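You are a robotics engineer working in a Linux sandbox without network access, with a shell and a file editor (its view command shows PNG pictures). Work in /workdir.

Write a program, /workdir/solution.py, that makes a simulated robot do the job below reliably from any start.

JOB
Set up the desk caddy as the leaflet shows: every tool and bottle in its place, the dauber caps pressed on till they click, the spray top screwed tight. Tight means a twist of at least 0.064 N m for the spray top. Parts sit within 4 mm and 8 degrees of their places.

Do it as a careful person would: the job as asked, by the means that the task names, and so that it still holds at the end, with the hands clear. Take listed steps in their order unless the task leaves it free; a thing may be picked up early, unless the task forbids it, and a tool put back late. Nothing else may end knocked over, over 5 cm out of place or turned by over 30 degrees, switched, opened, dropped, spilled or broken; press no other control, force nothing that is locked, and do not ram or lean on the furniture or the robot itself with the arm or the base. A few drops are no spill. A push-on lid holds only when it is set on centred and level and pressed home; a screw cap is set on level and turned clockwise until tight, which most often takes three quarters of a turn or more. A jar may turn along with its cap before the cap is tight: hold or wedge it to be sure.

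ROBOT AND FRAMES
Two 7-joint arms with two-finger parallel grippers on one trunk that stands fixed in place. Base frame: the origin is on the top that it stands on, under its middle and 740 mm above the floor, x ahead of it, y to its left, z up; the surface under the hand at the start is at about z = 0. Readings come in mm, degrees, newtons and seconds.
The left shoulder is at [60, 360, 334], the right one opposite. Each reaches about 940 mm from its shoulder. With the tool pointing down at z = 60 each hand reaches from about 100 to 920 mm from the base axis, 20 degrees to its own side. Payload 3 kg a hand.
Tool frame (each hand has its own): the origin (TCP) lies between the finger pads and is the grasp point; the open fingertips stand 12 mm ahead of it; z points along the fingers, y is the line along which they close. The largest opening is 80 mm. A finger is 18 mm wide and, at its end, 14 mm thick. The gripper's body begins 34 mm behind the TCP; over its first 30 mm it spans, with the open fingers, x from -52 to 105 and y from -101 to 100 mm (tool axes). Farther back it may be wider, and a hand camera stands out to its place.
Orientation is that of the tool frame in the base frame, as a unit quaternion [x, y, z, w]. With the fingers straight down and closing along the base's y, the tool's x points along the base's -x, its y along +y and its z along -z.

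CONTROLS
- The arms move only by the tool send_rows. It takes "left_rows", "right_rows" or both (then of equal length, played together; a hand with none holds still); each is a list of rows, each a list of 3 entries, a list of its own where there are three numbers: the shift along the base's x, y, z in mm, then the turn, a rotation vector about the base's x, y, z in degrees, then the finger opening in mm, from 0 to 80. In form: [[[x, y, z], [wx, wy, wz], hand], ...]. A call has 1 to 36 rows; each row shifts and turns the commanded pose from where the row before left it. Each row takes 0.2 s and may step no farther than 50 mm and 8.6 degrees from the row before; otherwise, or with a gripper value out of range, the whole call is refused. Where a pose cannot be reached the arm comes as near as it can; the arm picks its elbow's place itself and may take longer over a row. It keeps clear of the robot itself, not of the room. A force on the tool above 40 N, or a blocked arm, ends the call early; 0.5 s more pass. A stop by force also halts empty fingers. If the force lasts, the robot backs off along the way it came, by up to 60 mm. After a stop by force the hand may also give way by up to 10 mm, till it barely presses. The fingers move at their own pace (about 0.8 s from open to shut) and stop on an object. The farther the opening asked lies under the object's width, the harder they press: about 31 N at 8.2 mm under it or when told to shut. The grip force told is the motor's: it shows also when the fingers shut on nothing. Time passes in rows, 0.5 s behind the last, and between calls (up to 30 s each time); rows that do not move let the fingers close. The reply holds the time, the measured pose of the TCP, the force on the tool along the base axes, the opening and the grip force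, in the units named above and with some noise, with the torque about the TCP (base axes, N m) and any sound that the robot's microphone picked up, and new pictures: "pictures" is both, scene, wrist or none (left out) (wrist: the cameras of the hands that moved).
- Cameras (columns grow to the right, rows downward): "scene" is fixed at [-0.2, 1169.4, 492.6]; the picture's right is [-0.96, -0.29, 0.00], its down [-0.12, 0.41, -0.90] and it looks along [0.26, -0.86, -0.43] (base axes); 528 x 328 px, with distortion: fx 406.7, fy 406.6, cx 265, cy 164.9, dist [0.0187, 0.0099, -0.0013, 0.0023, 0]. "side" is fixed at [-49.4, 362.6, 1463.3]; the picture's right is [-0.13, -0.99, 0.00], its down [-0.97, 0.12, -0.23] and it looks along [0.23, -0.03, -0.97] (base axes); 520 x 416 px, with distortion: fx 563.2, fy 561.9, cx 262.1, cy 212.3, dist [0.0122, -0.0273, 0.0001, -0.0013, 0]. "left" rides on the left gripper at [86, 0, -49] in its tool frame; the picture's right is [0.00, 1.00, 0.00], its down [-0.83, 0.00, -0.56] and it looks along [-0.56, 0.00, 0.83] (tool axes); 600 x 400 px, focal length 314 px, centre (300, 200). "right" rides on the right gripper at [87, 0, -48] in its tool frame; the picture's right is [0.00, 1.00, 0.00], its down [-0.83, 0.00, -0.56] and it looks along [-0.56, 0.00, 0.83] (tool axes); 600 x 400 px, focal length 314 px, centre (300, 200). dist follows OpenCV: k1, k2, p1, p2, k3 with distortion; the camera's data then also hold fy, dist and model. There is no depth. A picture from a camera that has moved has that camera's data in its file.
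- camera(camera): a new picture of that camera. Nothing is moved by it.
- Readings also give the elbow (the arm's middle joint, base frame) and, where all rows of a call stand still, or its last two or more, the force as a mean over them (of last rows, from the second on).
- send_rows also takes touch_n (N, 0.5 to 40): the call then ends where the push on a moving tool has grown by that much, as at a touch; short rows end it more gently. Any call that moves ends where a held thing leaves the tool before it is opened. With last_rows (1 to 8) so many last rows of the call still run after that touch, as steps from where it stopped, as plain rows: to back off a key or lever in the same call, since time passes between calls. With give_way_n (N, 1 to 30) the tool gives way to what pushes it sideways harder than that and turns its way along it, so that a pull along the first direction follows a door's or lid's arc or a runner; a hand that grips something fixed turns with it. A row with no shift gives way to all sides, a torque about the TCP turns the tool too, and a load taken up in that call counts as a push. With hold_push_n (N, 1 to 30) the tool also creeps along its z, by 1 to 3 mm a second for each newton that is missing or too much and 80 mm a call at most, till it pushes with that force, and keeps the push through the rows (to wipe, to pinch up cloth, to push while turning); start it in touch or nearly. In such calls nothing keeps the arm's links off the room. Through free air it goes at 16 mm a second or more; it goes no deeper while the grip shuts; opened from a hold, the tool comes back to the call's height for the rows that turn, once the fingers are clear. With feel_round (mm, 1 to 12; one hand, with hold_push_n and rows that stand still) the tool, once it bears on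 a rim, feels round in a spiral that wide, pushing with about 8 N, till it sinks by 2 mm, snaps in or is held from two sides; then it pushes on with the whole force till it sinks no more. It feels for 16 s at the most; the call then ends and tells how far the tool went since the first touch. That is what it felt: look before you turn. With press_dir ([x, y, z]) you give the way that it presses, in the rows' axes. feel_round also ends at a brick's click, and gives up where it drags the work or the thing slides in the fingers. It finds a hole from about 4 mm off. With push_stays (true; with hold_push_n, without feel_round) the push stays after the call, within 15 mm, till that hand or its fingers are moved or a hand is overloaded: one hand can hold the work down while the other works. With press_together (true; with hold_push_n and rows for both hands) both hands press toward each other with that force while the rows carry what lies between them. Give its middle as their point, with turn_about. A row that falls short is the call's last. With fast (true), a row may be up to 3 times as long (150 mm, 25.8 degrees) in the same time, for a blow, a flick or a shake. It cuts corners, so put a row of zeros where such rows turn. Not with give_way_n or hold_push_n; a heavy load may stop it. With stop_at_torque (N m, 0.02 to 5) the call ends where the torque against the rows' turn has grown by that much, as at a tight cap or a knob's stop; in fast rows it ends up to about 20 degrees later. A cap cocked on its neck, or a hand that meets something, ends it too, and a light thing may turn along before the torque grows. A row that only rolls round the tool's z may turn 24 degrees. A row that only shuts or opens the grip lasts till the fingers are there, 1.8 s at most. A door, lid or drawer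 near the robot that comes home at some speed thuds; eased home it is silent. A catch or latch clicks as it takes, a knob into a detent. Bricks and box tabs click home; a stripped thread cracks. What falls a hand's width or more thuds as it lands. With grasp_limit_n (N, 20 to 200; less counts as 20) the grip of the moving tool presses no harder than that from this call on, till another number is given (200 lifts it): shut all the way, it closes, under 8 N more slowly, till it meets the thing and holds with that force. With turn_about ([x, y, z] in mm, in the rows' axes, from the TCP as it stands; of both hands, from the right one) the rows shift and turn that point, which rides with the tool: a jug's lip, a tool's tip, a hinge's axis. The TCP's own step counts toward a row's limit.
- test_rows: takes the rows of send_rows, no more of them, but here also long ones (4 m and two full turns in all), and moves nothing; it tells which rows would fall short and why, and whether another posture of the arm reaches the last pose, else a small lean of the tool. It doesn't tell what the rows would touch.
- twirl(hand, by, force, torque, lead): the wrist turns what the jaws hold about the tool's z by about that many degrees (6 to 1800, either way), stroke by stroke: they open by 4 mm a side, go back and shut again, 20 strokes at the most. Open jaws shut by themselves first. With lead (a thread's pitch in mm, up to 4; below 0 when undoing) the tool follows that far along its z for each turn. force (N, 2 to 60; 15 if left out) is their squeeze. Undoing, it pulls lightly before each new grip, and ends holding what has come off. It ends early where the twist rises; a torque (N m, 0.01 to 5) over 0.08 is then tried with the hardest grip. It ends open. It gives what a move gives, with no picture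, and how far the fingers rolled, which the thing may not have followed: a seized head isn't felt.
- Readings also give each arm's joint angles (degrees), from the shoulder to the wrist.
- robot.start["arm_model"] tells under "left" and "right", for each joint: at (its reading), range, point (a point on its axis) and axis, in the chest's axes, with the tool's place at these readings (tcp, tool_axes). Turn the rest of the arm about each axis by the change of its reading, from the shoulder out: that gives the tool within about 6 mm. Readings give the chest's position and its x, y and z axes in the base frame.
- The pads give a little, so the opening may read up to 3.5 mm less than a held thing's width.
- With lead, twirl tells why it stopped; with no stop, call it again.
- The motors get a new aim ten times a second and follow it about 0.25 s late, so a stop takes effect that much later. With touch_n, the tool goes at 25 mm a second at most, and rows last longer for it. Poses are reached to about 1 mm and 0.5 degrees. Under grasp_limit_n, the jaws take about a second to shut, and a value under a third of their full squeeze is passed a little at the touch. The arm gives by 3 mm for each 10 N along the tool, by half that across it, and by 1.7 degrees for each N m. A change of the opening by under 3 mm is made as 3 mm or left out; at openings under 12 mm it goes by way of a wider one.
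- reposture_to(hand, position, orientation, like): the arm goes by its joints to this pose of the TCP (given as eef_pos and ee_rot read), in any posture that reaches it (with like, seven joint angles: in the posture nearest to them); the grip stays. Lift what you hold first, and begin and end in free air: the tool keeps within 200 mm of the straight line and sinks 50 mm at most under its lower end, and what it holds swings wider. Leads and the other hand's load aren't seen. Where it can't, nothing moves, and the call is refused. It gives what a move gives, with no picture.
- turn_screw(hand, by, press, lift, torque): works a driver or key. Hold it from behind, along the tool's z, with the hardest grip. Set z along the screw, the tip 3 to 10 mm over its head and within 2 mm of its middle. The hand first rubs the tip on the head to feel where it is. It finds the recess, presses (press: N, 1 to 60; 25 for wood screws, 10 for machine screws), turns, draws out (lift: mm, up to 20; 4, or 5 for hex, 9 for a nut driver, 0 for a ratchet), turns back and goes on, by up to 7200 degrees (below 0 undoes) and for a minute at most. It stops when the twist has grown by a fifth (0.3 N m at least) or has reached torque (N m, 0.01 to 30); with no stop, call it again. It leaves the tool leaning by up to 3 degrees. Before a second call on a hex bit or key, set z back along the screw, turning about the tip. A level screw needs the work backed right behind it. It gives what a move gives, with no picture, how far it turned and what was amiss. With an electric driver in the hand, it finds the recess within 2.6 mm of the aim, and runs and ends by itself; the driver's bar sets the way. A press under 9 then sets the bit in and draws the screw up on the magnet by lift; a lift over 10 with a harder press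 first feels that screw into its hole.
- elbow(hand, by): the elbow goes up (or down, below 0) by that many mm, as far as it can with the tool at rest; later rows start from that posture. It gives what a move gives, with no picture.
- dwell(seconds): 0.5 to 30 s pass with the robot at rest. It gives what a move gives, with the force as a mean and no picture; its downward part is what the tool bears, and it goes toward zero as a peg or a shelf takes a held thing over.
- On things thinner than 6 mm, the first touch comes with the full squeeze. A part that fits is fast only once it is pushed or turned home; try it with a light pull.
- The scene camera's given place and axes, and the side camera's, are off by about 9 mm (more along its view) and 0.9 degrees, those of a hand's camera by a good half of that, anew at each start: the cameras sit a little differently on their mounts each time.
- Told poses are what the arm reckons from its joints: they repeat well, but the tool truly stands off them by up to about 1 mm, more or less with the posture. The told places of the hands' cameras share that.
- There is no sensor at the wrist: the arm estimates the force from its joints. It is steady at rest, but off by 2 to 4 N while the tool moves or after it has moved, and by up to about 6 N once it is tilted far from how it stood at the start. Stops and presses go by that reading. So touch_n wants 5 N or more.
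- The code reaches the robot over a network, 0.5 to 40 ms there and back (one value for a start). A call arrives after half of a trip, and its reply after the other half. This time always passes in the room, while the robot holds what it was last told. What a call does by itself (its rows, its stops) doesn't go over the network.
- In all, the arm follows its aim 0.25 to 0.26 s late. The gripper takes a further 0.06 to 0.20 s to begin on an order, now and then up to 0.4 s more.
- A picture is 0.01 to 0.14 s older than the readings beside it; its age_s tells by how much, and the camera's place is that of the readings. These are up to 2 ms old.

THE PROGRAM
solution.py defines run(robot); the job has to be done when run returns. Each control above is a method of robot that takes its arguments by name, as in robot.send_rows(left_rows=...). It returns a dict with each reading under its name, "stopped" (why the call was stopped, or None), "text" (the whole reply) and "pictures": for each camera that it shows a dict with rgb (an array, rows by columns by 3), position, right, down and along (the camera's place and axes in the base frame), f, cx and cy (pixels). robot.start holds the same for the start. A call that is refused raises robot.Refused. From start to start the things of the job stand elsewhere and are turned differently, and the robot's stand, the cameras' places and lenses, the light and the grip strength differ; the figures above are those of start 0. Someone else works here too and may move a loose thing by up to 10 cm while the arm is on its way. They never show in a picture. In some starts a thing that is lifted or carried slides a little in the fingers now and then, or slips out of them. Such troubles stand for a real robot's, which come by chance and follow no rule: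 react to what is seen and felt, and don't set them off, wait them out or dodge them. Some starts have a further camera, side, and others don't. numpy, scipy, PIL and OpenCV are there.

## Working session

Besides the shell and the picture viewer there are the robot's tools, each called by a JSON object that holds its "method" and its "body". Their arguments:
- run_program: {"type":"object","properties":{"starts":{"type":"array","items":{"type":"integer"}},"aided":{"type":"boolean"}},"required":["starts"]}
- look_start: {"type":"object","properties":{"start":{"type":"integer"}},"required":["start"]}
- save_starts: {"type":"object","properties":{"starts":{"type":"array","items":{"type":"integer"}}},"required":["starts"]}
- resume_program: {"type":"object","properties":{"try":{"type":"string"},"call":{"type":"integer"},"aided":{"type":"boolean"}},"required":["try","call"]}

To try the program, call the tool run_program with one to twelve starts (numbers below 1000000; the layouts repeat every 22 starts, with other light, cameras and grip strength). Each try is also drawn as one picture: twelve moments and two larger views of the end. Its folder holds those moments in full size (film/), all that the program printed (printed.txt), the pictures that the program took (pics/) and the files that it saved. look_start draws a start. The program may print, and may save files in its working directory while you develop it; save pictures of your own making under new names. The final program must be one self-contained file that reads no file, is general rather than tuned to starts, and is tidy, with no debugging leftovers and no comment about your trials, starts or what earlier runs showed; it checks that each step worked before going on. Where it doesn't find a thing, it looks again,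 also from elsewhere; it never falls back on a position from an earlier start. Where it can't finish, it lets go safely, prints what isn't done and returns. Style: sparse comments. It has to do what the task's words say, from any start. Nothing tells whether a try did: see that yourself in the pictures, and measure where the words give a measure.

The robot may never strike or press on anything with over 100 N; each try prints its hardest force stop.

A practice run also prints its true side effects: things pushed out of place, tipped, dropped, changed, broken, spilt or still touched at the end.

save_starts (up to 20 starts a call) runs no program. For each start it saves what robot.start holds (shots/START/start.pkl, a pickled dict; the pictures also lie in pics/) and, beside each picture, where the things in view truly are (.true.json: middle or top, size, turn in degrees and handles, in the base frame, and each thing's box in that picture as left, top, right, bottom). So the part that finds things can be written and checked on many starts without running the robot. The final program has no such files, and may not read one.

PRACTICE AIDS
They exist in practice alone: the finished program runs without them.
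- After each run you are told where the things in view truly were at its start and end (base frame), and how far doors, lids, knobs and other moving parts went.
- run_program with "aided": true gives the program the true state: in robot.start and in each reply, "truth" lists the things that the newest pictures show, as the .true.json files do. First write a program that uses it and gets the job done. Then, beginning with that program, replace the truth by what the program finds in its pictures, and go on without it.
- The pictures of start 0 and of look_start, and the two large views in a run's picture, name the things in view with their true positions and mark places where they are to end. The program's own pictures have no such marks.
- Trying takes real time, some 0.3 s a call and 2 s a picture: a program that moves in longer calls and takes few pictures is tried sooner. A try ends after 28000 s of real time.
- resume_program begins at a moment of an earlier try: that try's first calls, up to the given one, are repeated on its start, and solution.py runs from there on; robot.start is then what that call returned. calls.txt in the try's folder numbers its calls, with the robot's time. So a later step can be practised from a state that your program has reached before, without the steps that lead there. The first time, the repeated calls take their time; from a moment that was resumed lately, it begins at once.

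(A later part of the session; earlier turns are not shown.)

```bash
cd /workdir && cat src/70_pilot.py src/75_lookout.py
```

```text
# ---------------------------------------------------------------- getting about

class Pilot:
    def __init__(self, planner):
        self.planner = planner

    def change_berth(self, arm, berth):
        if not arm.swing(berth.tool, berth.posture) and not arm.at(berth):
            arc = [arm.station_towards(bearing * arm.side).tool for bearing in range(70, 151, 20)]
            arc = arc[1:] if berth is arm.far_berth else arc[-2::-1]
            if arm.can_glide(*arc):
                arm.glide(*arc)

    def park(self, arm, far=False):
        if not arm.parked:
            self.travel(arm, [arm.berth], alone=False)
        berth = arm.far_berth if far else arm.berth
        if abs(arm.posture - berth.posture).max() > 15:
            self.change_berth(arm, berth)

    def make_way(self, arm, stations):
        """Parks the other arm, and this one first if that is needed for it."""
        other, balls = self.planner.other(arm), arm.chain.balls(np.array([station.posture for station in stations[:2]]))
        near, far = (self.planner.crowding(arm, balls, berth.posture) for berth in (other.berth, other.far_berth))
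        for order in ([], [arm]):
            with suppress(NoWay):
                for first in order:
                    self.park(first)
                return self.park(other, far=(near > far + FAR_COST).any())

    def travel(self, arm, stations, hover=0.0, opening=None, alone=True):
        """Takes the hand to hover over the best of these stations that it finds a way to, and gives that station."""
        if alone and stations:
            self.make_way(arm, stations)
        if arm.at(arm.far_berth):
            self.change_berth(arm, arm.berth)
        swinging = True
        for attempt in range(7):
            routes = self.planner.routes(arm, stations, hover, opening, attempt > 0, swinging)[:6]
            route = next((route for route in routes
                          if arm.can_glide(*route.rise, *([] if route.swings else [route.station.tool]))), None)
            if route:
                arm.glide(*route.rise, opening=opening)
                if not route.swings:
                    return route.station
                if all(arm.swing(*stop) for stop in route.swings) and arm.can_glide(*route.sink, route.station.tool):
                    arm.glide(*route.sink, opening=opening)
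                    return route.station
            failed = [route.station] if route else stations[:3 * swinging]
            self.planner.barred += [(arm, station.tool) for station in failed]
            stations = [s for s in stations if not any(alike(s.tool.p, s.tool.R, bad.tool) for bad in failed)] or stations
            swinging = not swinging
        raise NoWay(f"the {arm.name} hand finds no way there")
# ---------------------------------------------------------------- looking

CERTAIN, SURE, LIKELY = 0.45, 0.38, 0.15
SURVEY = [(440, y) for y in (665, 475, 285, 95)] + [(200, y) for y in (95, 285, 475, 665)]


def around(point, by):
    return np.maximum(point[:2] - by, DESK[0]), np.minimum(point[:2] + by, DESK[1])


class Lookout:
    def __init__(self, pilot):
        self.pilot, self.planner = pilot, pilot.planner
        self.world, self.arms = self.planner.world, self.planner.arms

    def survey(self, scatter=0):
        """Pictures of the whole desk from above, by one arm after the other."""
        views = []
        for arm in self.arms:
            for x, y in SURVEY + DICE.uniform(-scatter, scatter, (len(SURVEY), 2)):
                for yaw in (0, -35, 35, -70):
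                    R = tool_axes(yaw * arm.side, 34)
                    tool = Pose((x, y * arm.side, 420) - R @ EYE.p, R)
                    q, ok = (v[0] for v in arm.chain.postures(tool.p[None], R[None]))
                    ok &= arm.chain.slack(q) > 4
                    if ok.any() and arm.swing(tool, q[ok.argmax()]):
                        views.append(arm.look())
                        break
            arm.swing(arm.berth.tool, arm.berth.posture)
        return views

    def look_at(self, point, distances, taken=(), arms=None, alone=True):
        """A new view of a point, by the free hand that has it easiest."""
        options = []
        for arm in arms or self.planner.free_arms():
            stations = self.planner.viewpoints(arm, point, distances, taken, alone)
            if stations:
                options.append((stations[0].cost + 2 * arm.parked, arm, stations))
        if not options:
            raise NoWay("there is nowhere to look from")
        _, arm, stations = min(options, key=lambda option: option[0])
        self.pilot.travel(arm, stations, opening=80, alone=alone)
        return arm.look()

    def calibrate(self, views, *slacks):
        caddy, cameras = self.world["caddy"], [arm.camera for arm in self.arms]
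        for slack in slacks:
            caddy.pose, _ = fit(caddy.shape, caddy.pose, views, (10, 10, 0, 0, 0, 5), slack=slack, cameras=cameras)
            for camera in cameras:
                place_by_fingers([view for view in views if view.camera is camera][:8])

    def take_stock(self):
        """Finds the caddy, learns on it how the cameras sit, and finds all the rest."""
        world, caddy = self.world, self.world["caddy"]
        for arm in self.arms:
            arm.glide(arm.pose.at_height(380))
        for arm in self.arms:
            arm.swing(arm.berth.tool, arm.berth.posture)
        for scatter in (0, 50):
            views = self.survey(scatter)
            caddy.pose, sure = world.find(caddy, views)
            if sure > 0.2:
                break
        else:
            raise Setback("the caddy is nowhere to be seen")
        self.calibrate(views, 10, 6, 3, 2)
        world.map_clutter(views)
        self.find_leaflet(views)
        for arm in self.arms[::-1]:
            close = []
            for _ in range(2):
                with suppress(NoWay):
                    close.append(self.look_at(caddy.pose(UP * 30), (240, 460), close, [arm]))
            views += close
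            self.calibrate(views, 3, 1.5)
        self.find_all(views)

    def find_leaflet(self, views):
        leaflet, y = self.world["leaflet"], self.world["caddy"].pose.p[1]
        pose, sure = self.world.find(leaflet, views, ((400, y - 300), (800, y + 300)))
        if sure > 0.2:
            leaflet.pose, self.world.wall = pose, pose(leaflet.shape.corners)[:, 0].max()

    def find_all(self, views):
        world = self.world
        for name in (*STANDS, "cup", *WELLS, *CAPS, "spray top"):
            thing = world[name]
            if thing.pose is None:
                pose, sure = world.find(thing, views, shape=LOADED.get(name))
                thing.pose = pose if sure > SURE else None
                for rider, place in STANDS.get(name, {}).items() if thing.pose else ():
                    pose, sure = world.settle(world[rider], thing.pose @ place, views, world.relief(clutter=False), 2)
                    if sure > LIKELY:
                        world[rider].pose, world[rider].host = pose, thing
        world.map_clutter(views)
        for thing in world.things.values():
            if thing.pose is not None and thing.name != "leaflet":
                world.explain_clutter(thing)

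    def sight(self, thing, views, enough=CERTAIN):
        """Tells whether the views show the thing about where it should be, and notes exactly where."""
        relief = self.world.relief(thing, clutter=False)
        pose, sure = self.world.settle(thing, thing.pose, views, relief)
        if not sure:
            # With no clear edge in sight, the colours have to tell.
            like, seen = self.world.likeness(thing, thing.pose, views, relief)
            pose, sure = thing.pose, 0.6 * like * (seen > 0.1)
        if sure > enough:
            self.world.move(thing, pose)
            thing.doubted = False
            if thing.kind == "cup" and thing.seated and abs(twist(pose.R @ self.world.seat(thing).R.T)) > 6:
                thing.host = None
        return sure > enough

    def audit(self, view):
        """Notes what the view should show and doesn't."""
        world = self.world
        for thing in world.things.values():
            loose = thing.host is None and thing.pose is not None and all(arm.held is not thing for arm in self.arms)
            if loose and thing.name != "leaflet" and norm(thing.centre - view.pose.p) < 450:
                like, seen = world.likeness(thing, thing.pose, [view], world.relief(thing, clutter=False))
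                thing.doubted |= bool(seen > 0.2 and like < LIKELY)

    def spot(self, thing, views, area):
        """Looks for a thing in the views: where it was, on its stand, or standing or lying anywhere in the area."""
        world = self.world
        if thing.pose is not None:
            if self.sight(thing, views):
                return True
            stand = thing.host if thing.host and thing.host.name in STANDS else None
            if stand and self.spot(stand, views, area) and self.sight(thing, views, LIKELY):
                return True
        best, sure = None, SURE
        for floor, tilt in product((0, 30, 14, FLOOR) if thing.name in SEATS else (0,), thing.shape.rests):
            shape = LOADED.get(thing.name) if thing.pose is None else None
            pose, surer = world.find(thing, views, area, [thing.shape.resting(tilt, floor)], shape)
            if surer > sure:
                best, sure = pose, surer + 0.03
        if thing.pose is not None and self.sight(thing, views, LIKELY if best is None else sure - 0.1):
            return True
        if best is not None:
            world.place(thing, best)
        return best is not None

    def seek(self, thing):
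        """Looks for a thing from several sides where it was last or should be, then all over the desk."""
        world = self.world
        for name, load in STANDS.items():
            if thing.name in load and thing.pose is None and thing.last_place is None:
                if world[name].pose is None:
                    self.seek(world[name])
                thing.pose, thing.host = world[name].pose @ load[thing.name], world[name]
        views, near = [], thing.last_place if thing.pose is None else thing.centre
        for reach in (150, 200, 300) if near is not None else ():
            with suppress(NoWay):
                views.append(self.look_at(near * (1, 1, 0), (120 + reach, 300 + reach), views))
            if len(views) > 1 and self.spot(thing, views, around(near, reach + thing.shape.reach)):
                for other in world.things.values():
                    if other.doubted:
                        self.sight(other, views)
                return
        for arm in self.arms:
            self.pilot.park(arm)
        if not self.spot(thing, self.survey(50), DESK):
            world.lose(thing, near)
            raise Impasse(f"the {thing.name} is nowhere to be seen")

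    def check_hold(self, arm, views):
        """Measures how the thing sits in the fingers. The hand's own camera can only suspect that it has slid."""
        thing, (hold, level), own = arm.held, arm.taken, views[0].camera is arm.camera
        frame, relief = arm.pose @ level, self.world.relief(thing, *self.world.riders(thing), clutter=False)
        if own and thing.kind in TOOLS:
            return

        def fitted(pose, sigma):
            pose, support = fit(thing.shape, pose, views, sigma, frame, relief.hides, 2.0 if own else 3.0)
            return pose, support * self.world.likeness(thing, pose, views, relief)[0]

        pose, sure = fitted(arm.pose @ hold, (0.4, 0.2, 0.6, 0.3, 0.4, 0.3) if own else (2, 1.5, 2, 0.7, 1.5, 0.7))
        slid, _ = polish(thing.shape, pose, views, (10, 0.5, 10, 0.5, 8, 0.5), frame, rounds=7, count=200)
        slid, surer = fitted(slid, (3, 0.2 if own else 1.5, 3, 0.3, 3, 0.3))
        far = norm(slid(thing.shape.corners) - pose(thing.shape.corners)).max() > 4
        arm.slid = arm.pose.inv() @ slid if far and surer > sure + (0.12 if own else 0.04) else None
        if arm.slid and (not own or arm.balks > 1):
            pose, sure, arm.taken, arm.slid = slid, surer, (arm.slid, level), None
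        if sure < 0.1 and arm.width < 2:
            raise Dropped(arm)
        arm.hold, thing.pose = arm.pose.inv() @ pose, pose

    def caddy_in(self, views, held):
        """The caddy's pose as these views have it, with their cameras' errors."""
        caddy = self.world["caddy"]
        hidden = self.world.relief(held, caddy, clutter=False).hides
        views = [view.without(held.pose(held.shape.points[::5])) for view in views]
        return fit(caddy.shape, caddy.pose, views, (2, 2, 1, 0.3, 0.3, 1), hidden=hidden, slack=2.0)[0]

    def witness(self, arm):
        """Views by the other hand of what this one holds over its seat, brought in line with each other."""
        views, other = [], self.planner.other(arm)
        other.trail.clear()
        for _ in range(3):
            with suppress(NoWay):
                if len(views) < 2:
                    view = self.look_at(arm.held.pose.p, (220, 520), views, [other], alone=False)
                    views.append(view.without(*arm.screens(), edge=3))
        other.retrace()
        for view in views[1:]:
            view.told = self.caddy_in(views[:1], arm.held) @ self.caddy_in([view], arm.held).inv() @ view.told
        return views

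    def sight_seat(self, thing, views):
        """Where the held thing belongs, as these views show it, or None if they don't."""
        world, caddy = self.world, self.world["caddy"]
        host, views = world[SEATS[thing.name].host], [view.without(thing.pose(thing.shape.points[::5])) for view in views]
        if not self.sight(caddy, views, LIKELY):
            return None
        pose = self.caddy_in(views, thing)
        if host is not caddy:
            relief, sigma = world.relief(thing, host, clutter=False), (1, 1, 0.1, 0.05, 0.05, 3 * host.shape.order)
            pose = fit(host.shape, pose @ caddy.pose.inv() @ host.pose, views, sigma, hidden=relief.hides, slack=2)[0]
            like, seen = world.likeness(host, pose, views, relief)
            if seen > 0.05 and like < LIKELY:
                return None
        seat = pose @ SEATS[thing.name].place
        return flat_pose(*seat.p, twist(seat.R))

    def inspect(self):
        """Looks the caddy over, and doubts what doesn't show in its seat."""
        world, views = self.world, []
        for _ in range(3):
            with suppress(NoWay):
                views.append(self.look_at(world["caddy"].pose(UP * 40), (280, 420), views))
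        for thing in world.things.values():
            if thing.seated:
                like, seen = world.likeness(thing, thing.pose, views, world.relief(thing, clutter=False))
                thing.doubted = bool(seen > 0.1 and like < 2 * LIKELY)
```

```bash
cd /workdir && cat src/80_job.py
```

```text
# ---------------------------------------------------------------- the job

PITCH, TIGHT, NOTCH = 3.0, 0.085, 15
PECKS = [(0, 0), (2, 0), (-2, 0), (0, 2), (0, -2), (4, 0), (-4, 0), (0, 4), (0, -4)]


class Job:
    def __init__(self, robot):
        readings = dict(robot.start)
        self.arms = [Arm(name, robot, readings) for name in HANDS]
        self.world = World([arm.chain.shoulder for arm in self.arms])
        self.planner = Planner(self.world, self.arms)
        self.pilot = Pilot(self.planner)
        self.lookout = Lookout(self.pilot)
        self.things = [self.world[name] for name in SEATS]

    def holder(self, thing):
        return next((arm for arm in self.arms if arm.held is thing), None)

    def done(self, thing):
        return thing.seated and not thing.doubted and (thing.fast or thing.kind not in ("cap", "spray top"))

    def reach(self, thing, pick):
        """Grips a thing after a close look at it; gives the height from which the hand came down."""
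        arm, grip, planned = pick.arm, pick.grip, levelled(thing, thing.pose)
        hover = hover_over(thing, planned, grip)
        station = self.pilot.travel(arm, pick.stations, hover, grip.opening)
        hold, view = station.tool.inv() @ planned, arm.look()
        found = self.lookout.spot(thing, [view], around(thing.centre, 120))
        goal = levelled(thing, thing.pose) @ hold.inv()
        self.lookout.audit(view)
        thing.doubted = not found or norm(goal.p - station.tool.p) > 12
        if thing.doubted or norm(goal.p - station.tool.p) > 6 or norm(rotvec(goal.R @ station.tool.R.T)) > 8:
            raise Setback("it isn't where it was")
        if arm.feel((goal.raised(hover - 2), 5), (goal, 5)) and arm.pose.p[2] > goal.p[2] + 2:
            self.planner.barred.append((arm, station.tool))
            raise Bump(arm)
        off = arm.pose.inv()(goal.p) * (1, 0, 1)
        arm.grasp(thing, hold.shifted(off), grip.width)
        return hover

    def take(self, thing, pick):
        arm, hover = pick.arm, self.reach(thing, pick)
        self.lookout.check_hold(arm, [arm.glide(arm.pose.raised(hover), mm=10, look=True)])

    def shove(self, thing, arm, stations, shift):
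        """Pushes a thing along the desk with the shut fingertips."""
        station = self.pilot.travel(arm, stations, 40, 0)
        arm.set_fingers(0)
        if not arm.feel((station.tool, 5)):
            arm.feel((station.tool.shifted(shift), 4), force=10)
        near, back = thing.centre + (arm.pose.p - station.tool.p) * (1, 1, 0), arm.pose.shifted(-6 * unit(shift))
        self.world.lose(thing, near)
        arm.glide(back, back.raised(40), mm=10)

    def hand_over(self, giver, taken, stations):
        thing, taker, opening = giver.held, self.planner.other(giver), taken.opening + 12
        self.pilot.travel(giver, stations[:1])
        self.pilot.travel(taker, stations[1:], opening=opening, alone=False)
        giver.glide(backed(stations[0].tool, -MEETING_GAP))

        def seen_from(tool):
            return taker.glide(tool, look=True).without(*giver.screens(), edge=3)

        try:
            views = [seen_from(stations[1].tool @ Pose((0, aside, 0))) for aside in (-35, 35)]
            self.lookout.check_hold(giver, views)
            goal = thing.pose @ taken.pose
            if not hands_fit(giver.grip(), taken) or not taker.can_glide(stations[1].tool, backed(goal, 45), goal):
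                raise Setback("the hands can't meet")
            taker.glide(stations[1].tool)
            views.append(seen_from(backed(goal, 45)))
            goal = fit(thing.shape, thing.pose, views, (1, 1, 1, 0.5, 0.5, 0.5), slack=1.5)[0] @ taken.pose
            if taker.feel((goal, 5)):
                raise Bump(taker)
            taker.grasp(thing, taken.pose.inv().shifted(taker.pose.inv()(goal.p) * (1, 0, 1)), taken.width)
        except Setback:
            self.planner.barred.append((taker, stations[1].tool))
            taker.set_fingers(opening)
            taker.glide(stations[1].tool)
            raise
        giver.let_go(giver.grip().opening + 10)
        giver.glide(stations[0].tool)
        taker.glide(backed(taker.pose, 50))

    def release(self, arm):
        """Lets go of what has been set down, and gives the view from above it."""
        thing, grip = arm.held, arm.grip()
        arm.ease()
        arm.let_go(grip.opening)
        return arm.glide(arm.pose.raised(hover_over(thing, thing.pose, grip)), mm=15, look=True)

    def put_down(self, arm, stations, pose):
        thing = arm.held
        self.pilot.travel(arm, stations, 40)
        self.lookout.check_hold(arm, [arm.look()])
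        lows = [(arm.pose @ hold)(thing.shape.corners)[:, 2].min() for hold in (arm.hold, arm.slid or arm.hold)]
        arm.feel((arm.pose.raised(5 - min(lows)), 4), (arm.pose.raised(-max(lows) - 5), 1.5), force=6)
        view = self.release(arm)
        near = thing.centre
        self.world.lose(thing, near)
        self.lookout.spot(thing, [view], around(near, 40))

    def aim(self, arm):
        """The tool's pose with the held thing in its seat, by a fresh look at both, and whether its own camera looked."""
        thing, seat = arm.held, None
        plain = thing.kind not in (*TOOLS, "divider") and not arm.balks
        plain = plain and arm.sees(self.world.seat(thing)(UP * SEATS[thing.name].depth))
        for own in (True, False, True) if plain else (False, True):
            views = [arm.look()] if own else self.lookout.witness(arm)
            if views:
                self.lookout.check_hold(arm, views)
                seat = None if plain and arm.slid else self.lookout.sight_seat(thing, views)
            if seat:
                break
            plain = False
        else:
            host = self.world[SEATS[thing.name].host]
            host.doubted = self.world["caddy"].doubted = True
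            raise Setback(f"the {host.name} doesn't look as it should")
        if thing.shape.order:
            R = min(seat.R @ spins_of(thing), key=lambda R: norm(rotvec(R @ thing.pose.R.T)))
        else:
            R = aligned(thing.pose.R[:, 2], UP) @ thing.pose.R
        return Pose(seat.p, R) @ arm.hold.inv(), own

    def lower(self, arm, goal, depth):
        """Lowers the load gently past the rim and on till it stands; gives how far above its seat it ends."""
        legs = [(goal.raised(depth + up), mm) for up, mm in ((9, 4), (4, 2), (-4, 1))]
        if not arm.feel(*(leg for leg in legs if leg[0].p[2] < arm.pose.p[2] - 1), force=6):
            arm.feel(*[(goal.raised(4), 5)] * (depth > 14), (goal.raised(-5), 2))
        return arm.pose.p[2] - goal.p[2]

    def find_way_in(self, arm, goal):
        """Lowers the load into its seat, feeling for the way where it meets a rim; tells whether it got there."""
        depth, on_neck = SEATS[arm.held.name].depth, arm.held.kind == "spray top"
        slack, above = 4 if on_neck else 3, self.lower(arm, goal, depth)
        for x, y in PECKS if on_neck else ():
            if slack < above < depth + 5:
                aside = goal.shifted(rz(heading(goal.R[:, 1]) - 90) @ (x, y, 0))
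                arm.glide(arm.pose.at_height(goal.p[2] + depth + 5), aside.raised(depth + 5), mm=6)
                above = self.lower(arm, aside, depth)
        if not on_neck and slack < above < depth + 5:
            arm.push(arm.still(10), 10, feel_round=4)
            arm.feel((arm.pose.at_height(goal.p[2] - 5), 3))
        return abs(arm.pose.p[2] - goal.p[2]) < slack

    def insert(self, arm, stations):
        thing, depth = arm.held, SEATS[arm.held.name].depth
        station = self.pilot.travel(arm, stations, depth + HOVER)
        for _ in range(3):
            goal, own = self.aim(arm)
            if norm(goal.p - station.tool.p) > 10 or norm(rotvec(goal.R @ station.tool.R.T)) > 6:
                raise Setback("it has shifted in the fingers")
            above = goal.raised(depth + 12)
            if not own or (norm((above.p - arm.pose.p)[:2]) < 3 and norm(rotvec(goal.R @ arm.pose.R.T)) < 1.5):
                break
            arm.glide(above, mm=10)
        if not self.find_way_in(arm, goal):
            arm.ease()
            arm.glide(arm.pose.at_height(max(arm.pose.p[2] + 10, goal.p[2] + depth + HOVER)), mm=10)
            raise Setback("it won't go in")
        if thing.kind == "spray top":
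            return self.screw(arm)
        view = self.release(arm)
        thing.pose, thing.host, thing.fast = self.world.seat(thing), self.world[SEATS[thing.name].host], "snap" in arm.heard
        seen = thing.kind in TOOLS or self.lookout.sight(thing, [view], LIKELY)
        thing.doubted = thing.kind == "cup" or arm.balks > 0 or not seen

    def press(self, cap):
        """Pushes a cap home with the shut fingertips."""
        top = cap.pose(UP * cap.shape.height)
        options = [(stations[0].cost + 3 * arm.parked, arm, stations) for arm in self.arms
                   if (stations := self.planner.press_points(arm, top))]
        if not options:
            raise Impasse("no hand gets at it")
        _, arm, stations = min(options, key=lambda option: option[0])
        station = self.pilot.travel(arm, stations, 10, 0)
        arm.set_fingers(0)
        arm.heard = ""
        arm.feel((station.tool.raised(-9), 2))
        for _ in range(2):
            if "snap" not in arm.heard:
                arm.push(arm.still(12), 30)
        cap.fast, proud = "snap" in arm.heard, arm.pose.p[2] > station.tool.p[2]
        arm.ease()
        arm.glide(station.tool.raised(10), mm=10)
        if not cap.fast:
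            cap.doubted, cap.host = True, None if proud else cap.host
            raise Setback("it didn't click")

    def screw(self, arm):
        """Turns the top on its neck till it is tight, pushing on it so that the bottle stands fast."""
        top, start, width = arm.held, arm.pose, arm.width
        axis, twists, before = Pose(top.pose.p), top.twists, len(top.twists)
        arm.held, top.host = None, self.world[SEATS[top.name].host]
        relief = self.world.relief(top, top.host)

        def rolled(angle, notches):
            sunk = np.diff(np.minimum(7, PITCH * NOTCH / 360 * np.array([before, notches])))
            return (axis @ Pose(R=rz(angle)) @ axis.inv() @ start).raised(-sunk[0])

        def free(sense):
            for angle in range(0, 120, NOTCH):
                tool = rolled(sense * (angle + NOTCH), 99)
                if np.isinf(self.planner.room(tool.p[None], tool.R[None], 30, relief)[0]) or not arm.can_glide(tool):
                    return angle
            return 120

        def rise(count):
            """How far the last twists lie over those of the first turn, when the thread was loose."""
            return np.mean(twists[-count:]) - np.mean(twists[:26]) if len(twists) > 40 else 0.0

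        fore = free(-1)
        back = min(free(1), 120 - fore) if fore < 120 else 0
        stroke, push = fore, 18
        while True:
            arm.push(arm.still(5), push)
            for _ in range(stroke // NOTCH):
                arm.push([[[0, 0, 0], [0, 0, -NOTCH / 2], 0]] * 2, push, turn_about=((axis.p - arm.pose.p) * (1, 1, 0)).tolist())
                twists.append(float(arm.reading("wrist_torque")[2]))
            top.fast = bool(max(rise(8) - 0.06, rise(16), rise(40) + 0.015) > TIGHT)
            if len(twists) > 55 and rise(8) < 0.11:
                push = min(push + 4, 30)
            arm.ease()
            arm.set_fingers(width + 8)
            if top.fast or len(twists) > before + 140 or fore + back == 0:
                break
            stroke, again = fore + back, rolled(back, len(twists))
            arm.glide(arm.pose.towards(again, 0.1))
            arm.glide(again)
            arm.set_fingers(0)
            if abs(arm.width - width) > 3:
                top.doubted = True
                raise Setback("it isn't on its neck")
        top.pose = self.world.seat(top).raised(-6)
        view = arm.glide(arm.pose.raised(40), mm=15, look=True)
        top.doubted = not self.lookout.sight(top, [view], LIKELY)
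        if not top.fast:
            raise Impasse("it doesn't feel tight")

    def carry_on(self, arm, errand):
        """One step onward with what the hand holds."""
        grip = arm.grip()
        stations = errand.seatings(arm, grip)
        direct = stations[0].cost if stations else np.inf
        for cost, taken in islice(errand.passes(arm, grip), 12) if direct > PASS_COST + 3 else ():
            meeting = self.planner.meeting(arm, grip, taken, MEETING_GAP) if cost + 2 < direct else None
            if meeting:
                return self.hand_over(arm, taken, meeting)
        rest = errand.rest(arm, grip) if errand.resting_cost(grip) + 3 < direct else None
        if rest:
            return self.put_down(arm, *rest)
        if not stations:
            raise Setback("there is nowhere to put it")
        return self.insert(arm, stations)

    def blocker(self, thing):
        """A loose thing that is in the way of taking this one."""
        loose = [other for other in self.things if other is not thing and other.pose is not None and other.host is None
                 and norm(other.centre - thing.centre) < 180]
        loose.sort(key=lambda other: norm(other.centre - thing.centre))
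        for count in range(1, 4):
            for others in combinations(loose, count):
                if Errand(self.planner, thing, relief=self.world.relief(thing, *others)).within_reach():
                    return others[0]
        return None

    def step(self, thing, to_seat):
        """Does the next thing that this one needs."""
        needed = (self.world["caddy"], self.world[SEATS[thing.name].host], thing)
        for other in self.world.things.values():
            if other.doubted or (other.pose is None and other in needed):
                return self.lookout.seek(other)
        if thing.seated and thing.kind == "cap":
            return self.press(thing)
        errand = Errand(self.planner, thing, self.world.seat(thing) if to_seat else None)
        arm = self.holder(thing)
        if arm:
            return self.carry_on(arm, errand)
        pick = errand.pick(relays=not thing.seated)
        if pick.arm and thing.seated:
            self.reach(thing, pick)
            return self.screw(pick.arm)
        if pick.arm:
            return self.take(thing, pick)
        if thing.seated:
            raise Impasse("no hand gets at it")
        blocker = self.blocker(thing)
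        if blocker:
            return self.set_aside(blocker)
        shove = errand.shove()
        if not shove:
            raise Impasse("no hand gets at it")
        return self.shove(thing, *shove)

    def persist(self, thing, to_seat, finished):
        setbacks = 0
        for _ in range(40):
            if finished():
                return
            try:
                self.step(thing, to_seat)
            except Setback as setback:
                print(f"{thing.name}: {setback}")
                self.recover(setback)
                setbacks += 0.5 if isinstance(setback, NoWay) else 1
                if setbacks > 7 or isinstance(setback, Impasse):
                    break
        for arm in self.arms:
            if arm.held:
                self.abandon(arm)

    def set_aside(self, thing):
        place = thing.centre
        self.persist(thing, False, lambda: thing.pose is not None and not self.holder(thing) and norm(thing.centre - place) > 40)

    def recover(self, setback):
        if isinstance(setback, Dropped):
            arm, thing = setback.arm, setback.arm.held
            self.world.lose(thing, arm.pose.p)
            arm.let_go(arm.opening + 20)
            arm.call("dwell", seconds=5)
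        for thing in self.world.things.values() if isinstance(setback, Bump) else ():
            if thing.pose is not None and thing.host is None and thing.name != "leaflet" and not self.holder(thing):
                thing.doubted |= bool(norm(thing.centre - setback.place) < 80 + thing.shape.reach)
        for arm in self.arms:
            arm.balks += not isinstance(setback, NoWay)
            if not arm.held and not arm.parked and arm.pose.p[2] < 120:
                with suppress(Setback):
                    if arm.opening == 0 and arm.width > 1:
                        arm.set_fingers(arm.width + 10)
                    arm.glide(arm.pose.raised(20), mm=10)

    def abandon(self, arm):
        """Sets down what can't be brought to its seat."""
        for _ in range(3):
            try:
                rest = arm.held and Errand(self.planner, arm.held).rest(arm, arm.grip())
                if rest:
                    self.put_down(arm, *rest)
            except Setback as setback:
                self.recover(setback)
        if arm.held:
            thing = arm.held
            with suppress(Setback):
                arm.feel((arm.pose.at_height(10), 5))
                self.release(arm)
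            arm.held = None
            self.world.lose(thing, arm.pose.p)

    def clear_ways(self, first):
        """Moves aside what would be out of reach once the things before it, from this one on, stand in the caddy."""
        start = self.things.index(first)
        for k, thing in list(enumerate(self.things))[start + 1:]:
            if thing.pose is not None and not thing.seated:
                then = self.world.relief(thing, as_seated=self.things[start:k])
                if not Errand(self.planner, thing, relief=then).within_reach() and (
                        Errand(self.planner, thing).within_reach() or (start and self.blocker(thing))):
                    self.set_aside(thing)

    def work(self):
        self.lookout.take_stock()
        for _ in range(3):
            for thing in self.things:
                host = self.world[SEATS[thing.name].host]
                if not self.done(thing) and (host.seated or host.name == "caddy"):
                    if thing in self.things[:2]:
                        self.clear_ways(thing)
                    self.planner.barred.clear()
                    self.persist(thing, True, lambda: self.done(thing))
            self.lookout.inspect()
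            if all(map(self.done, self.things)):
                break

    def withdraw(self):
        for arm in self.arms:
            with suppress(Setback):
                self.pilot.park(arm)


def run(robot):
    job = Job(robot)
    try:
        job.work()
    except Setback as setback:
        print(f"Stopped: {setback}")
    job.withdraw()
    left = [thing.name for thing in job.things if not job.done(thing)]
    print("Not done: " + ", ".join(left) if left else "The caddy is set up.")
```

```bash
cd /workdir && cat src/40_world.py && cat dev/rec.py dev/hooks.py dev/st.py dev/tr.py dev/sb.py dev/sv.py
```

```text
# ---------------------------------------------------------------- world

CELL, COARSE = 2.0, 5
GRID_LOW, GRID_SIZE = np.array([-400.0, -1100.0]), np.array([650, 1100])
DESK = np.array([-40.0, -850.0]), np.array([720.0, 900.0])


def cells(points):
    return tuple(np.moveaxis(np.clip((points[..., :2] - GRID_LOW) / CELL, 0, GRID_SIZE - 1).astype(int), -1, 0))


def widen(heights, mm):
    n = int(round(mm / CELL))
    square = int(round(0.41 * n))
    heights = cv2.dilate(heights, np.ones((2 * square + 1,) * 2, np.uint8))
    return cv2.dilate(heights, cv2.getStructuringElement(cv2.MORPH_CROSS, (3, 3)), iterations=n - square)


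def stamp(heights, points):
    np.maximum.at(heights, cells(points), points[:, 2].astype(np.float32))


class Relief:
    """The height of whatever stands on the desk. What is clear of it stays clear when it is lifted."""

    def __init__(self, heights):
        self.widened = {0: heights}

    def height(self, points, margin=0):
        if margin not in self.widened:
            self.widened[margin] = widen(self.widened[0], margin)
        return self.widened[margin][cells(points)]

    def hides(self, points, eye):
        path = points[:, None] + unit(eye - points)[:, None] * np.arange(3, 200, 2.5)[:, None]
        nearer = norm(path - points[:, None]) < norm(eye - points)[:, None]
        return (nearer & (path[..., 2] < self.height(path) - 1.5)).any(1)


def by_handle(pose, views, relief):
    """The cup's pose, turned to where its handle shows."""
    views = [view.without(pose(SHAPES["cup"].parts[0].corners.reshape(-1, 3)), edge=1) for view in views]
    yaws, points = np.arange(0, 360, 3.0), pose(HANDLE.skin[0])
    shown = max(np.mean((view.codes(view.project(points)[0]) != BLIND) & ~relief.hides(points, view.pose.p))
                for view in views)
    score = match(HANDLE, np.tile(pose.p, (len(yaws), 1)), pose.R @ rz(yaws), views)
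    best = score.argmax() if score.max() > max(score[0] + 0.1, 0.2 if shown > 0.4 else 0.45) else 0
    return pose @ flat_pose(0, 0, 0, yaws[best])


class Thing:
    def __init__(self, name):
        self.name, self.kind = name, "cap" if name in CAPS else name
        self.shape = SHAPES[self.kind]
        self.pose = self.host = self.last_place = None
        self.fast = self.doubted = False
        self.twists = []

    @property
    def centre(self):
        return self.pose(self.shape.centre)

    @property
    def seated(self):
        return self.host is not None and self.name in SEATS and self.host.name == SEATS[self.name].host


class World:
    def __init__(self, shoulders):
        self.things = {name: Thing(name) for name in ("caddy", "leaflet", *STANDS, *SEATS)}
        self.wall = 630.0
        self.robot = np.zeros(GRID_SIZE, np.float32)
        stamp(self.robot, SHAPES["mast"].points)
        for shoulder in shoulders:
            stamp(self.robot, SHAPES["pedestal"].points + shoulder * (1, 1, 0))
        self.clutter = np.full(GRID_SIZE, 280, np.float32)
        self.bulk = np.zeros(GRID_SIZE, bool)

    def __getitem__(self, name):
        return self.things[name]

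    def riders(self, host):
        direct = [thing for thing in self.things.values() if thing.host is host]
        return direct + [rider for thing in direct for rider in self.riders(thing)]

    def move(self, thing, pose):
        """Gives a thing a new pose; whatever stands in it goes along."""
        for rider in self.riders(thing):
            rider.pose = pose @ thing.pose.inv() @ rider.pose
        thing.pose = pose

    def place(self, thing, pose):
        """Notes a thing that has turned up somewhere new."""
        if thing.name in SEATS or thing.pose is None:
            self.lose(thing, pose.p)
        else:
            self.move(thing, pose)
        thing.pose, thing.doubted, thing.fast, thing.twists = pose, False, False, []
        self.explain_clutter(thing)

    def lose(self, thing, near):
        for lost in (*self.riders(thing), thing):
            lost.pose, lost.host, lost.last_place, lost.doubted = None, None, near, False

    def seat(self, thing):
        """Where a thing belongs, once its host is in place too."""
        host = self[SEATS[thing.name].host]
        return (self.seat(host) if host.name in SEATS and not host.seated else host.pose) @ SEATS[thing.name].place

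    def relief(self, *without, clutter=True, as_seated=()):
        heights = self.robot.copy()
        if clutter:
            heights = np.maximum(heights, self.clutter)
            heights[int((self.wall - GRID_LOW[0]) / CELL):] = 2000
        for thing in self.things.values():
            if thing in as_seated:
                stamp(heights, self.seat(thing)(thing.shape.points))
            elif thing.pose is not None and thing not in without:
                stamp(heights, thing.pose(thing.shape.points))
        return Relief(heights)

    def map_clutter(self, views):
        """Outlines, from the bare desk that shows around it, all that is neither desk nor a known thing."""
        step, levels = CELL * COARSE, np.arange(0, 290, 20.0)
        size = GRID_SIZE // COARSE
        floor = np.dstack([*np.meshgrid(*(GRID_LOW[k] + step * (np.arange(size[k]) + 0.5) for k in (0, 1)), indexing="ij"),
                           np.zeros(size)])
        voxels = floor[:, :, None] + levels[:, None] * UP
        free = np.zeros(voxels.shape[:3], bool)
        for view in views:
            bare = cv2.erode((LIKENESS[view.code, 0] > 0.5).astype(np.uint8), np.ones((3, 3), np.uint8))
            uv, depth = view.project(voxels)
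            free |= (view.sample(bare, uv) > 0) & (depth > 0)
        known = self.relief(clutter=False).height(floor, 16) > 0
        strange = cv2.morphologyEx((~free[..., 0] & ~known).astype(np.uint8), cv2.MORPH_OPEN, np.ones((2, 2), np.uint8),
                                   anchor=(0, 0))
        strange[floor[..., 0] < DESK[0][0]] = 0
        heights = strange * np.minimum(np.cumprod(~free, 2).sum(2) * 20 + 10, 280)
        bulk = cv2.morphologyEx(strange, cv2.MORPH_OPEN, np.ones((9, 9), np.uint8))
        self.clutter, bulk = (np.kron(v, np.ones((COARSE, COARSE))).astype(np.float32) for v in (heights, bulk))
        self.clutter, self.bulk = widen(self.clutter, 6), widen(bulk, 8) > 0

    def explain_clutter(self, thing):
        """Takes a thing that has been found out of the clutter."""
        footprint = np.zeros(GRID_SIZE, np.float32)
        footprint[cells(thing.pose(thing.shape.points))] = 1
        self.clutter[(widen(footprint, 60) > 0) & ~self.bulk] = 0

    def likeness(self, thing, pose, views, relief):
        """How far the thing's colours show where it would be seen, and how much of it would be seen."""
        P, N, C = thing.shape.skin
        total = weight = 0.0
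        for view in views:
            eye = view.pose.p
            ray = unit(pose.inv()(eye) - P)
            uv, depth = view.project(pose(P))
            code = view.codes(uv)
            k = np.flatnonzero(((ray * N).sum(1) > 0.2) & (code != BLIND) & (depth > 10))
            path = P[k, None] + ray[k, None] * np.geomspace(2, 2 * thing.shape.reach, 10)[:, None]
            k = k[~thing.shape.holds(path).any(1) & ~relief.hides(pose(P[k]), eye)]
            total, weight = total + LENIENT[code[k], C[k]].sum(), weight + len(k)
        return total / max(weight, 1), weight / len(P)

    def settle(self, thing, pose, views, relief, slack=3.0):
        """Fits a thing that rests on a level floor; gives its pose and how sure it is."""
        turning = thing.shape.order > 0 or pose.tilt() > 20
        if thing.kind == "cup" and pose.tilt() < 20:
            pose = by_handle(fit(thing.shape, pose, views, (slack, slack, 0, 0, 0, 0), slack=slack)[0], views, relief)
        sigma = (slack, slack, 0.3, 0.1, 0.1, 60 * slack / thing.shape.reach * turning)
        fitted, support = fit(thing.shape, pose, views, sigma, hidden=relief.hides, slack=slack)
        R = rz(twist(fitted.R @ pose.R.T)) @ pose.R
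        level = Pose(fitted(thing.shape.centre) - R @ thing.shape.centre, R).at_height(pose.p[2])
        return level, support * self.likeness(thing, fitted, views, relief)[0]

    def find(self, thing, views, area=DESK, rests=None, shape=None):
        """The likeliest place of a thing that nothing else is known to take up, and how sure it is."""
        shape = shape or thing.shape
        relief = self.relief(thing, *self.riders(thing), clutter=False)
        rests = rests or [shape.resting(shape.rests[0])]
        floor = max(rest(shape.corners)[:, 2].min() for rest in rests)

        def allowed(points):
            borne = (relief.height(points) < floor + 4) & (relief.height(points, 20) > floor - 4)
            return borne & ~(self.bulk[cells(points)] & (shape.reach < 150))

        best = None, 0.0
        for score, pose in search(shape, views, *area, rests, allowed)[:4]:
            skin = pose(shape.skin[0])
            if np.mean(skin[:, 2] < relief.height(skin) - 3) < 0.15 and score > 0.15:
                model = copy.copy(thing)
                model.shape = shape
                pose, sure = self.settle(model, pose, views, relief, max(4.0, shape.reach / 12))
                if np.sqrt(sure * score) > best[1]:
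                    best = pose, np.sqrt(sure * score)
        return best
import pickle as _pickle, traceback as _tb, time as _time, builtins as _b
CAP_T,CAP_N=2100,14
_T=[];LOG=[];_ST={}
def _say(*a):
    _T.append('%d t%.0f '%(_ST.get('n',0),_ST.get('t',0))+' '.join(str(x) for x in a))
    with open('trace.txt','a') as f: f.write(_T[-1]+'\n')
def print(*a): _say('!!',*a);_b.print(_ST.get('n',0),*a) if len([t for t in _T if ' !! ' in t])<1 or 'one' in str(a[0])[:8] or 'caddy is' in str(a[0]) else None
def _world():
    j=_ST.get('job')
    if not j: return None
    tp=lambda q:None if q is None else (q.p.copy(),q.R.copy())
    return {'things':{n:(tp(t.pose),t.host and t.host.name,t.fast) for n,t in j.world.things.items()},'wall':j.world.wall,
      'arms':{a.name:(tp(a.camera.error),a.camera.tables,a.held and a.held.name,tp(a.hold),a.taken and [tp(x) for x in a.taken],a.opening) for a in j.arms}}
class _Rec:
    def __init__(s,robot):
        s.r=robot; s.start=dict(robot.start); s.Refused=robot.Refused; LOG.append(s.strip(robot.start))
    def strip(s,r):
        r=dict(r); r['pictures']={c:{**p,'rgb':cv2.imencode('.png',p['rgb'],[cv2.IMWRITE_PNG_COMPRESSION,1])[1]} for c,p in (r.get('pictures') or {}).items()}; return r
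    def __getattr__(s,n):
        f=getattr(s.r,n)
        def g(**k):
            w=_world();_ST['n']=len(LOG)
            if _ST.get('t',0)>CAP_T or sum(' !! ' in t for t in _T)>CAP_N: raise RuntimeError('dev cap')
            try: r=f(**k)
            except s.Refused as e:
                LOG.append({'call':(n,k),'refused':str(e),'world':w});_say('refused',n,str(e)[:80]); raise
            LOG.append({**s.strip(r),'call':(n,k),'world':w});_ST['t']=r.get('clock',_ST.get('t',0))
            odd={a:b for a,b in r.items() if any(x in a for x in ('leant','hardest','heard','out of reach','felt','feel')) and 'every row' not in a}
            if odd: _say('  odd',str(odd)[:200])
            if n=='test_rows' and 'fall short' in r['text']: _say('  test',r['text'][r['text'].find('fall short'):][12:90])
            return r
        return g
def _wrap(cls,name,before=None,after=None):
    f=getattr(cls,name)
    def g(s,*a,**k):
        if before: _say(name,before(s,*a,**k))
        r=f(s,*a,**k)
        if after and (txt:=str(after(s,r,*a,**k)))!='[]': _say('  '+name,txt)
        return r
    setattr(cls,name,g)
def _gd(g):
    a=-g.R[:,2];return 's%.0f b%.0f y%.0f'%(g.p[2],np.degrees(np.arccos(np.clip(a[2],-1,1)))*(-1 if g.R[2,0]<0 else 1),heading(g.R[:,1])-90)
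def _pd(q): return None if q is None else '%s y%.1f t%.0f'%(q.p.round(1),twist(q.R),q.tilt())
HOOKS
_run=run
def run(robot):
    np.set_printoptions(suppress=True,precision=2,linewidth=170)
    robot=_Rec(robot)
    init=Job.__init__
    def keep(s,r): init(s,r);_ST['job']=s
    Job.__init__=keep
    try: _run(robot)
    except Exception as e: _say(_tb.format_exc());_b.print('CRASH',repr(e)[:80])
    finally:
        j=_ST.get('job');LOG[0]['clutter']=j and j.world.clutter[::5,::5];LOG[0]['bulk']=j and j.world.bulk[::5,::5];_pickle.dump(LOG,open('log.pkl','wb'))
_wrap(Job,'take',lambda s,t,p:f'{t.name} {p.arm.name} {_gd(p.grip.pose)} c{p.cost:.1f} at {_pd(t.pose)}')
_wrap(Job,'insert',lambda s,a,st:f'{a.held.name} {a.name} {_gd(a.hold.inv())} c{st[0].cost:.1f}')
_wrap(Job,'hand_over',lambda s,a,g,st:f'{a.held.name} {a.name} {_gd(a.hold.inv())} -> {_gd(g.pose)}')
_wrap(Job,'put_down',lambda s,a,st,p:f'{a.held.name} {a.name} {_pd(p)}')
_wrap(Job,'shove',lambda s,t,a,st,sh:f'{t.name} {a.name} {sh.round()}')
_wrap(Job,'abandon',lambda s,a:a.held.name)
_wrap(Job,'press',lambda s,c:c.name)
_wrap(Job,'set_aside',lambda s,c:c.name)
_wrap(Job,'screw',lambda s,a:'',lambda s,r,a:(s.world['spray top'].fast,np.round([np.mean(s.world['spray top'].twists[k:k+8]) for k in range(0,len(s.world['spray top'].twists),8)],2)))
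_wrap(Job,'aim',None,lambda s,r,a:f'{(r[0].p-a.pose.p).round(1)} {rotvec(r[0].R@a.pose.R.T).round(1)} {r[1]}')
_wrap(Lookout,'seek',lambda s,t,*a:t.name,lambda s,r,t,*a:_pd(t.pose))
_wrap(Lookout,'inspect',lambda s:'')
_wrap(Lookout,'calibrate',None,lambda s,r,*a:str([np.r_[x.camera.error.p,rotvec(x.camera.error.R)].round(1).tolist() for x in s.arms])+_pd(s.world['caddy'].pose))
_wrap(World,'find',None,lambda s,r,t,*a,**k:f'{t.name} {_pd(r[0])} {r[1]:.2f}')
_sight=Lookout.sight
def _sight2(s,t,v,*a):
    p0=t.pose;pose,sure=s.world.settle(t,t.pose,v,s.world.relief(t,clutter=False))
    _say('  sight',t.name,(pose(t.shape.centre)-p0(t.shape.centre)).round(1),'%.1f'%twist(pose.R@p0.R.T),'%.2f'%sure);return _sight(s,t,v,*a)
Lookout.sight=_sight2
_ch=Lookout.check_hold
def _ch2(s,a,v,*x,**k):
    h0,t0=a.taken[0],a.taken;r=_ch(s,a,v,*x,**k);t=a.held;rel=s.world.relief(t,clutter=False)
    _say('  hold',(a.taken[1].R.T@(a.hold.p-h0.p)).round(1),rotvec(a.hold.R@h0.R.T).round(1),'like %.2f'%s.world.likeness(t,t.pose,v,rel)[0],'own' if v[0].camera is a.camera else 'wit%d'%len(v),'w',a.width,'SLID'*(a.taken is not t0),'suspect %s'%(a.taken[1].R.T@(a.slid.p-h0.p)).round(1) if a.slid else '');return r
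Lookout.check_hold=_ch2
_wrap(Arm,'feel',None,lambda s,r,*l,**k:f'{r} left {(s.pose.p-l[-1][0].p).round(1)} F{s.reading("contact_force").round()}')
_wrap(Arm,'push',None,lambda s,r,*l,**k:f'{s.pose.p.round(1)} Fz{s.reading("contact_force")[2]:.0f} Tz{s.reading("wrist_torque")[2]} {(r["stopped"] or "")[:150]}')
_wrap(Pilot,'travel',None,lambda s,r,a,*l,**k:f'{a.name} {a.pose.p.round()} c{r.cost:.1f} q{a.posture.round().astype(int).tolist()}')
_wrap(Lookout,'audit',None,lambda s,r,v:[t.name for t in s.world.things.values() if t.doubted])
from v import *
class _R:
    class Refused(Exception): pass
    def test_rows(s,**k): return {'text':''}
_LC={}
def rundir(n): return sorted(glob.glob('/workdir/runs/'+n+'*'))[-1]
def logof(n):
    if n not in _LC: _LC[n]=pickle.load(open(rundir(n)+'/log.pkl','rb'))
    return _LC[n]
def state(n,i,after=False):
    """job with readings after call i and the world as before it (or before the next call)"""
    L=logof(n);r=_R();r.start=L[0];j=Job(r);rd=j.arms[0].readings
    for x in L[:i+1]: rd.update({k:v for k,v in x.items() if k!='pictures'})
    w=L[min(i+after,len(L)-1)]['world'];W=j.world;W.wall=w['wall'];P=lambda a:a and Pose(*a)
    for name,(p,h,f) in w['things'].items(): W[name].pose,W[name].host,W[name].fast=P(p),h and W[h],f
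    W.clutter=np.kron(L[0]['clutter'],np.ones((5,5),np.float32));W.bulk=np.kron(L[0]['bulk'],np.ones((5,5)))>0
    for a in j.arms:
        e,t,h,hold,tk,a.opening=w['arms'][a.name];a.camera.error,a.camera.tables=P(e),(list(t) if isinstance(t,list) else [np.array(L[40]['world']['arms'][a.name][1])]*6)
        a.held,a.hold,a.taken=h and W[h],P(hold),tk and tuple(map(P,tk))
        if a.held: a.held.pose=a.pose@a.hold
    j.arm=j.view=None
    for a in j.arms:
        p=(L[i].get('pictures') or {}).get(a.name)
        if p: j.arm,j.view=a,a.view({'pictures':{a.name:{**p,'rgb':cv2.imdecode(p['rgb'],1)}}})
    j.rec=L[i];return j
def picidx(n): return [i for i,r in enumerate(logof(n)) if i and set(r.get('pictures') or ())&set(HANDS)]
"""tr.py run [lo hi] : compact trace (steps only without a range)"""
import sys,glob,re
run=sorted(glob.glob('/workdir/runs/'+sys.argv[1]+'*'))[-1];lo,hi=map(int,sys.argv[2:4]) if len(sys.argv)>3 else (0,10**6)
seen={};n=0
for l in open(run+'/trace.txt'):
    m=re.match(r'(\d+) t\d+ (.*)',l)
    if not m:
        if "Error" in l and "dev cap" not in l: print(l.rstrip()[:150])
        continue
    i,t=int(m[1]),m[2]
    if not lo<=i<=hi or (len(sys.argv)<4 and t.startswith('  ') and 'odd' not in t): continue
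    k=(i,t);seen[k]=seen.get(k,0)+1
    if seen[k]==1:
        print(i,re.sub(r'\s+',' ',t)[:170]);n+=1
        if n>=70: print('...');break
"""sb.py prefix : setbacks of each try, each with the step before it"""
import sys,glob,re
for run in sorted(glob.glob('/workdir/runs/'+sys.argv[1]+'*')):
    out=[];step='';n=0;last=None
    for l in open(run+'/trace.txt'):
        m=re.match(r'(\d+) t(\d+) (.*)',l)
        if not m:
            if 'Error' in l and 'dev cap' not in l: out.append(l.strip()[:100])
            continue
        t=re.sub(r'\s+',' ',m[3]);last=m
        if m[3].startswith('!!'):
            key=t[3:70]
            if out and out[-1].endswith(key) or (out and out[-1].rstrip('+').endswith(key)): out[-1]+='+'
            else: out.append(f'{m[1]} {key}')
        elif 'odd' in t and 'snap' not in t: out.append(f'{m[1]} {t[:90]}')
        elif re.match('shove|set_aside|abandon',m[3]): out.append(f'{m[1]} {t[:40]}')
    print(run[-3:],f'L{int(run.split("start")[1])%22} t{last[2]}:',' | '.join(out))
"""sv.py cols scale[/box] run:i[-j][:names] ...  draws the model's outlines (after the call's processing)"""
import sys; sys.path.insert(0,'/workdir/dev')
from st import *
ims=[];lab=[];sc,_,box=sys.argv[2].partition('/');sc=float(sc)
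for a in sys.argv[3:]:
    n,i,*rest=a.split(':');lo,_,hi=i.partition('-')
    for i in [i for i in picidx(n) if int(lo)<=i<=int(hi or lo)]:
        j=state(n,i,True);W=j.world;v=j.view;held=[x.held for x in j.arms];mid=None
        im=cv2.resize(v.rgb[...,::-1],None,fx=sc,fy=sc,interpolation=cv2.INTER_CUBIC)
        for t in W.things.values():
            if t.pose is None or t.name=='leaflet' or (rest and not any(t.name.startswith(x) for x in rest[0].split(','))): continue
            if rest and t.name.startswith(rest[0].split(',')[0]): mid=(v.project(t.centre)[0]+.5)*sc
            P=outline(t.shape,t.pose,v,W.relief(*held,t,clutter=False).hides if t not in held else None)[0]
            for u in ((v.project(P)[0]+.5)*sc).astype(int):
                if u.min()>=0: im[u[1]:u[1]+1+(sc>2.4),u[0]:u[0]+1+(sc>2.4)]=(0,0,255) if t in held else (0,255,255)
        if box:
            mid=np.clip(mid if mid is not None else (0,0),0,im.shape[1::-1]);im=cv2.getRectSubPix(im,(int(box),)*2,(int(mid[0])+.5,int(mid[1])+.5))[::-1,::-1]
        ims.append(np.ascontiguousarray(im));lab.append(f'{n[-3:]}:{i}{j.arm.name[0]}')
mosaic(ims,'/workdir/view/a.png',int(sys.argv[1]),1,lab)
```

```bash
cd /workdir && python dev/tr.py 034_start276 640 700 | cut -c1-170; echo ----; python dev/tr.py 034_start278 385 430; echo; cat dev/t_route.py
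```

```text
640  feel False left [ 0.3 -0.1 -0.3] F[-4. -6. -2.]
641  feel True left [ 0.6 -0.2 6.3] F[-3. -6. -2.]
643 take mop brush right s92 b-60 y0 c16.0 at [257.8 433.6 20. ] y-165.3 t90
648  travel left [204. 755. 380.] c0.0 q[-68, -24, -2, 136, -1, 68, 0]
656  travel right [282. 344. 58.] c8.2 q[85, 50, -14, 92, 67, 26, 95]
657  sight mop brush [ 0.5 -2.1 0. ] -0.1 0.71
658  feel False left [-0.2 0.4 -0. ] F[-1. 2. 5.]
660  hold [0. 0. 0.] [0. 0. 0.] like 0.81 own w 11.6 
660 insert mop brush right s92 b-60 y-90 c3.1
661 refused reposture_to it found no way there; nothing moved
663 !! mop brush: the right hand finds no way there
663 hand_over mop brush right s92 b-60 y-90 -> s37 b-90 y45
664 refused reposture_to it found no way there; nothing moved
664 !! mop brush: the right hand finds no way there
664 hand_over mop brush right s92 b-60 y-90 -> s37 b-90 y45
665 refused reposture_to it found no way there; nothing moved
665 !! mop brush: the right hand finds no way there
665 hand_over mop brush right s92 b-60 y-90 -> s37 b-90 y45
666 refused reposture_to it found no way there; nothing moved
666 !! mop brush: the right hand finds no way there
666 hand_over mop brush right s92 b-60 y-90 -> s37 b-90 y45
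667 refused reposture_to it found no way there; nothing moved
667 !! mop brush: the right hand finds no way there
667 hand_over mop brush right s92 b-60 y-90 -> s37 b-90 y45
668 Traceback (most recent call last):
----
385  sight mop brush [ 3.2 -0.6 0. ] 0.3 0.73
386  feel False left [0. 0.5 0.3] F[-1. -3. 2.]
388  hold [0. 0. 0.] [0. 0. 0.] like 0.73 own w 11.2 
388 insert mop brush left s90 b-60 y-90 c3.4
391 refused reposture_to it found no way there; nothing moved
394 refused reposture_to it found no way there; nothing moved
397 refused reposture_to it found no way there; nothing moved
400 refused reposture_to it found no way there; nothing moved
400 !! mop brush: the left hand finds no way there
400 hand_over mop brush left s90 b-60 y-90 -> s37 b90 y-135
403 refused reposture_to it found no way there; nothing moved
406 refused reposture_to it found no way there; nothing moved
409 refused reposture_to it found no way there; nothing moved
412 refused reposture_to it found no way there; nothing moved
412 !! mop brush: the left hand finds no way there
412 hand_over mop brush left s90 b-60 y-90 -> s37 b90 y-135
415 refused reposture_to it found no way there; nothing moved
418 refused reposture_to it found no way there; nothing moved
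421 refused reposture_to it found no way there; nothing moved
424 refused reposture_to it found no way there; nothing moved
424 !! mop brush: the left hand finds no way there
424 hand_over mop brush left s90 b-60 y-90 -> s37 b90 y-135
427 refused reposture_to it found no way there; nothing moved
430 refused reposture_to it found no way there; nothing moved

import sys,time; sys.path.insert(0,'/workdir/dev')
from st import *
def case(n,i,name,hand):
    j=state(n,i);P=j.planner;W=j.world;a=j.arms[HANDS.index(hand)];t=W[name];E=Errand(P,t,W.seat(t))
    if a.held: S=E.seatings(a,a.grip());hover=SEATS[name].depth+HOVER;op=None
    else:
        P.free_arms=lambda:[a];k=E.pick();S=k.stations;hover=hover_over(t,t.pose,k.grip);op=k.grip.opening
    return j,a,S,hover,op
if __name__=='__main__':
  for c in sys.argv[1:]:
    n,i,name,hand=c.split(':');j,a,S,hover,op=case(n,int(i),name,hand);P=j.planner
    relief,cloud=j.world.relief(a.held),a.cloud(op)[::2]
    print(c,a.pose.p.round(),a.posture.round(),len(S),'other',P.other(a).pose.p.round(),'perches',len(P.perches(a,a.pose,a.posture,cloud,relief)))
    for s in S[:3]:
        pe=P.perches(a,s.tool.raised(hover),s.posture,cloud,relief)
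        print('  %.1f'%s.cost,s.posture.round(),[int(p[-1].p[2]) for p,_ in pe],[(x:=P.high_route(a,P.perches(a,a.pose,a.posture,cloud,relief),s,hover,cloud,relief,r)) and len(x.swings) for r in (0,1)],len(P.low_routes(a,[s],hover,cloud,relief)))
```

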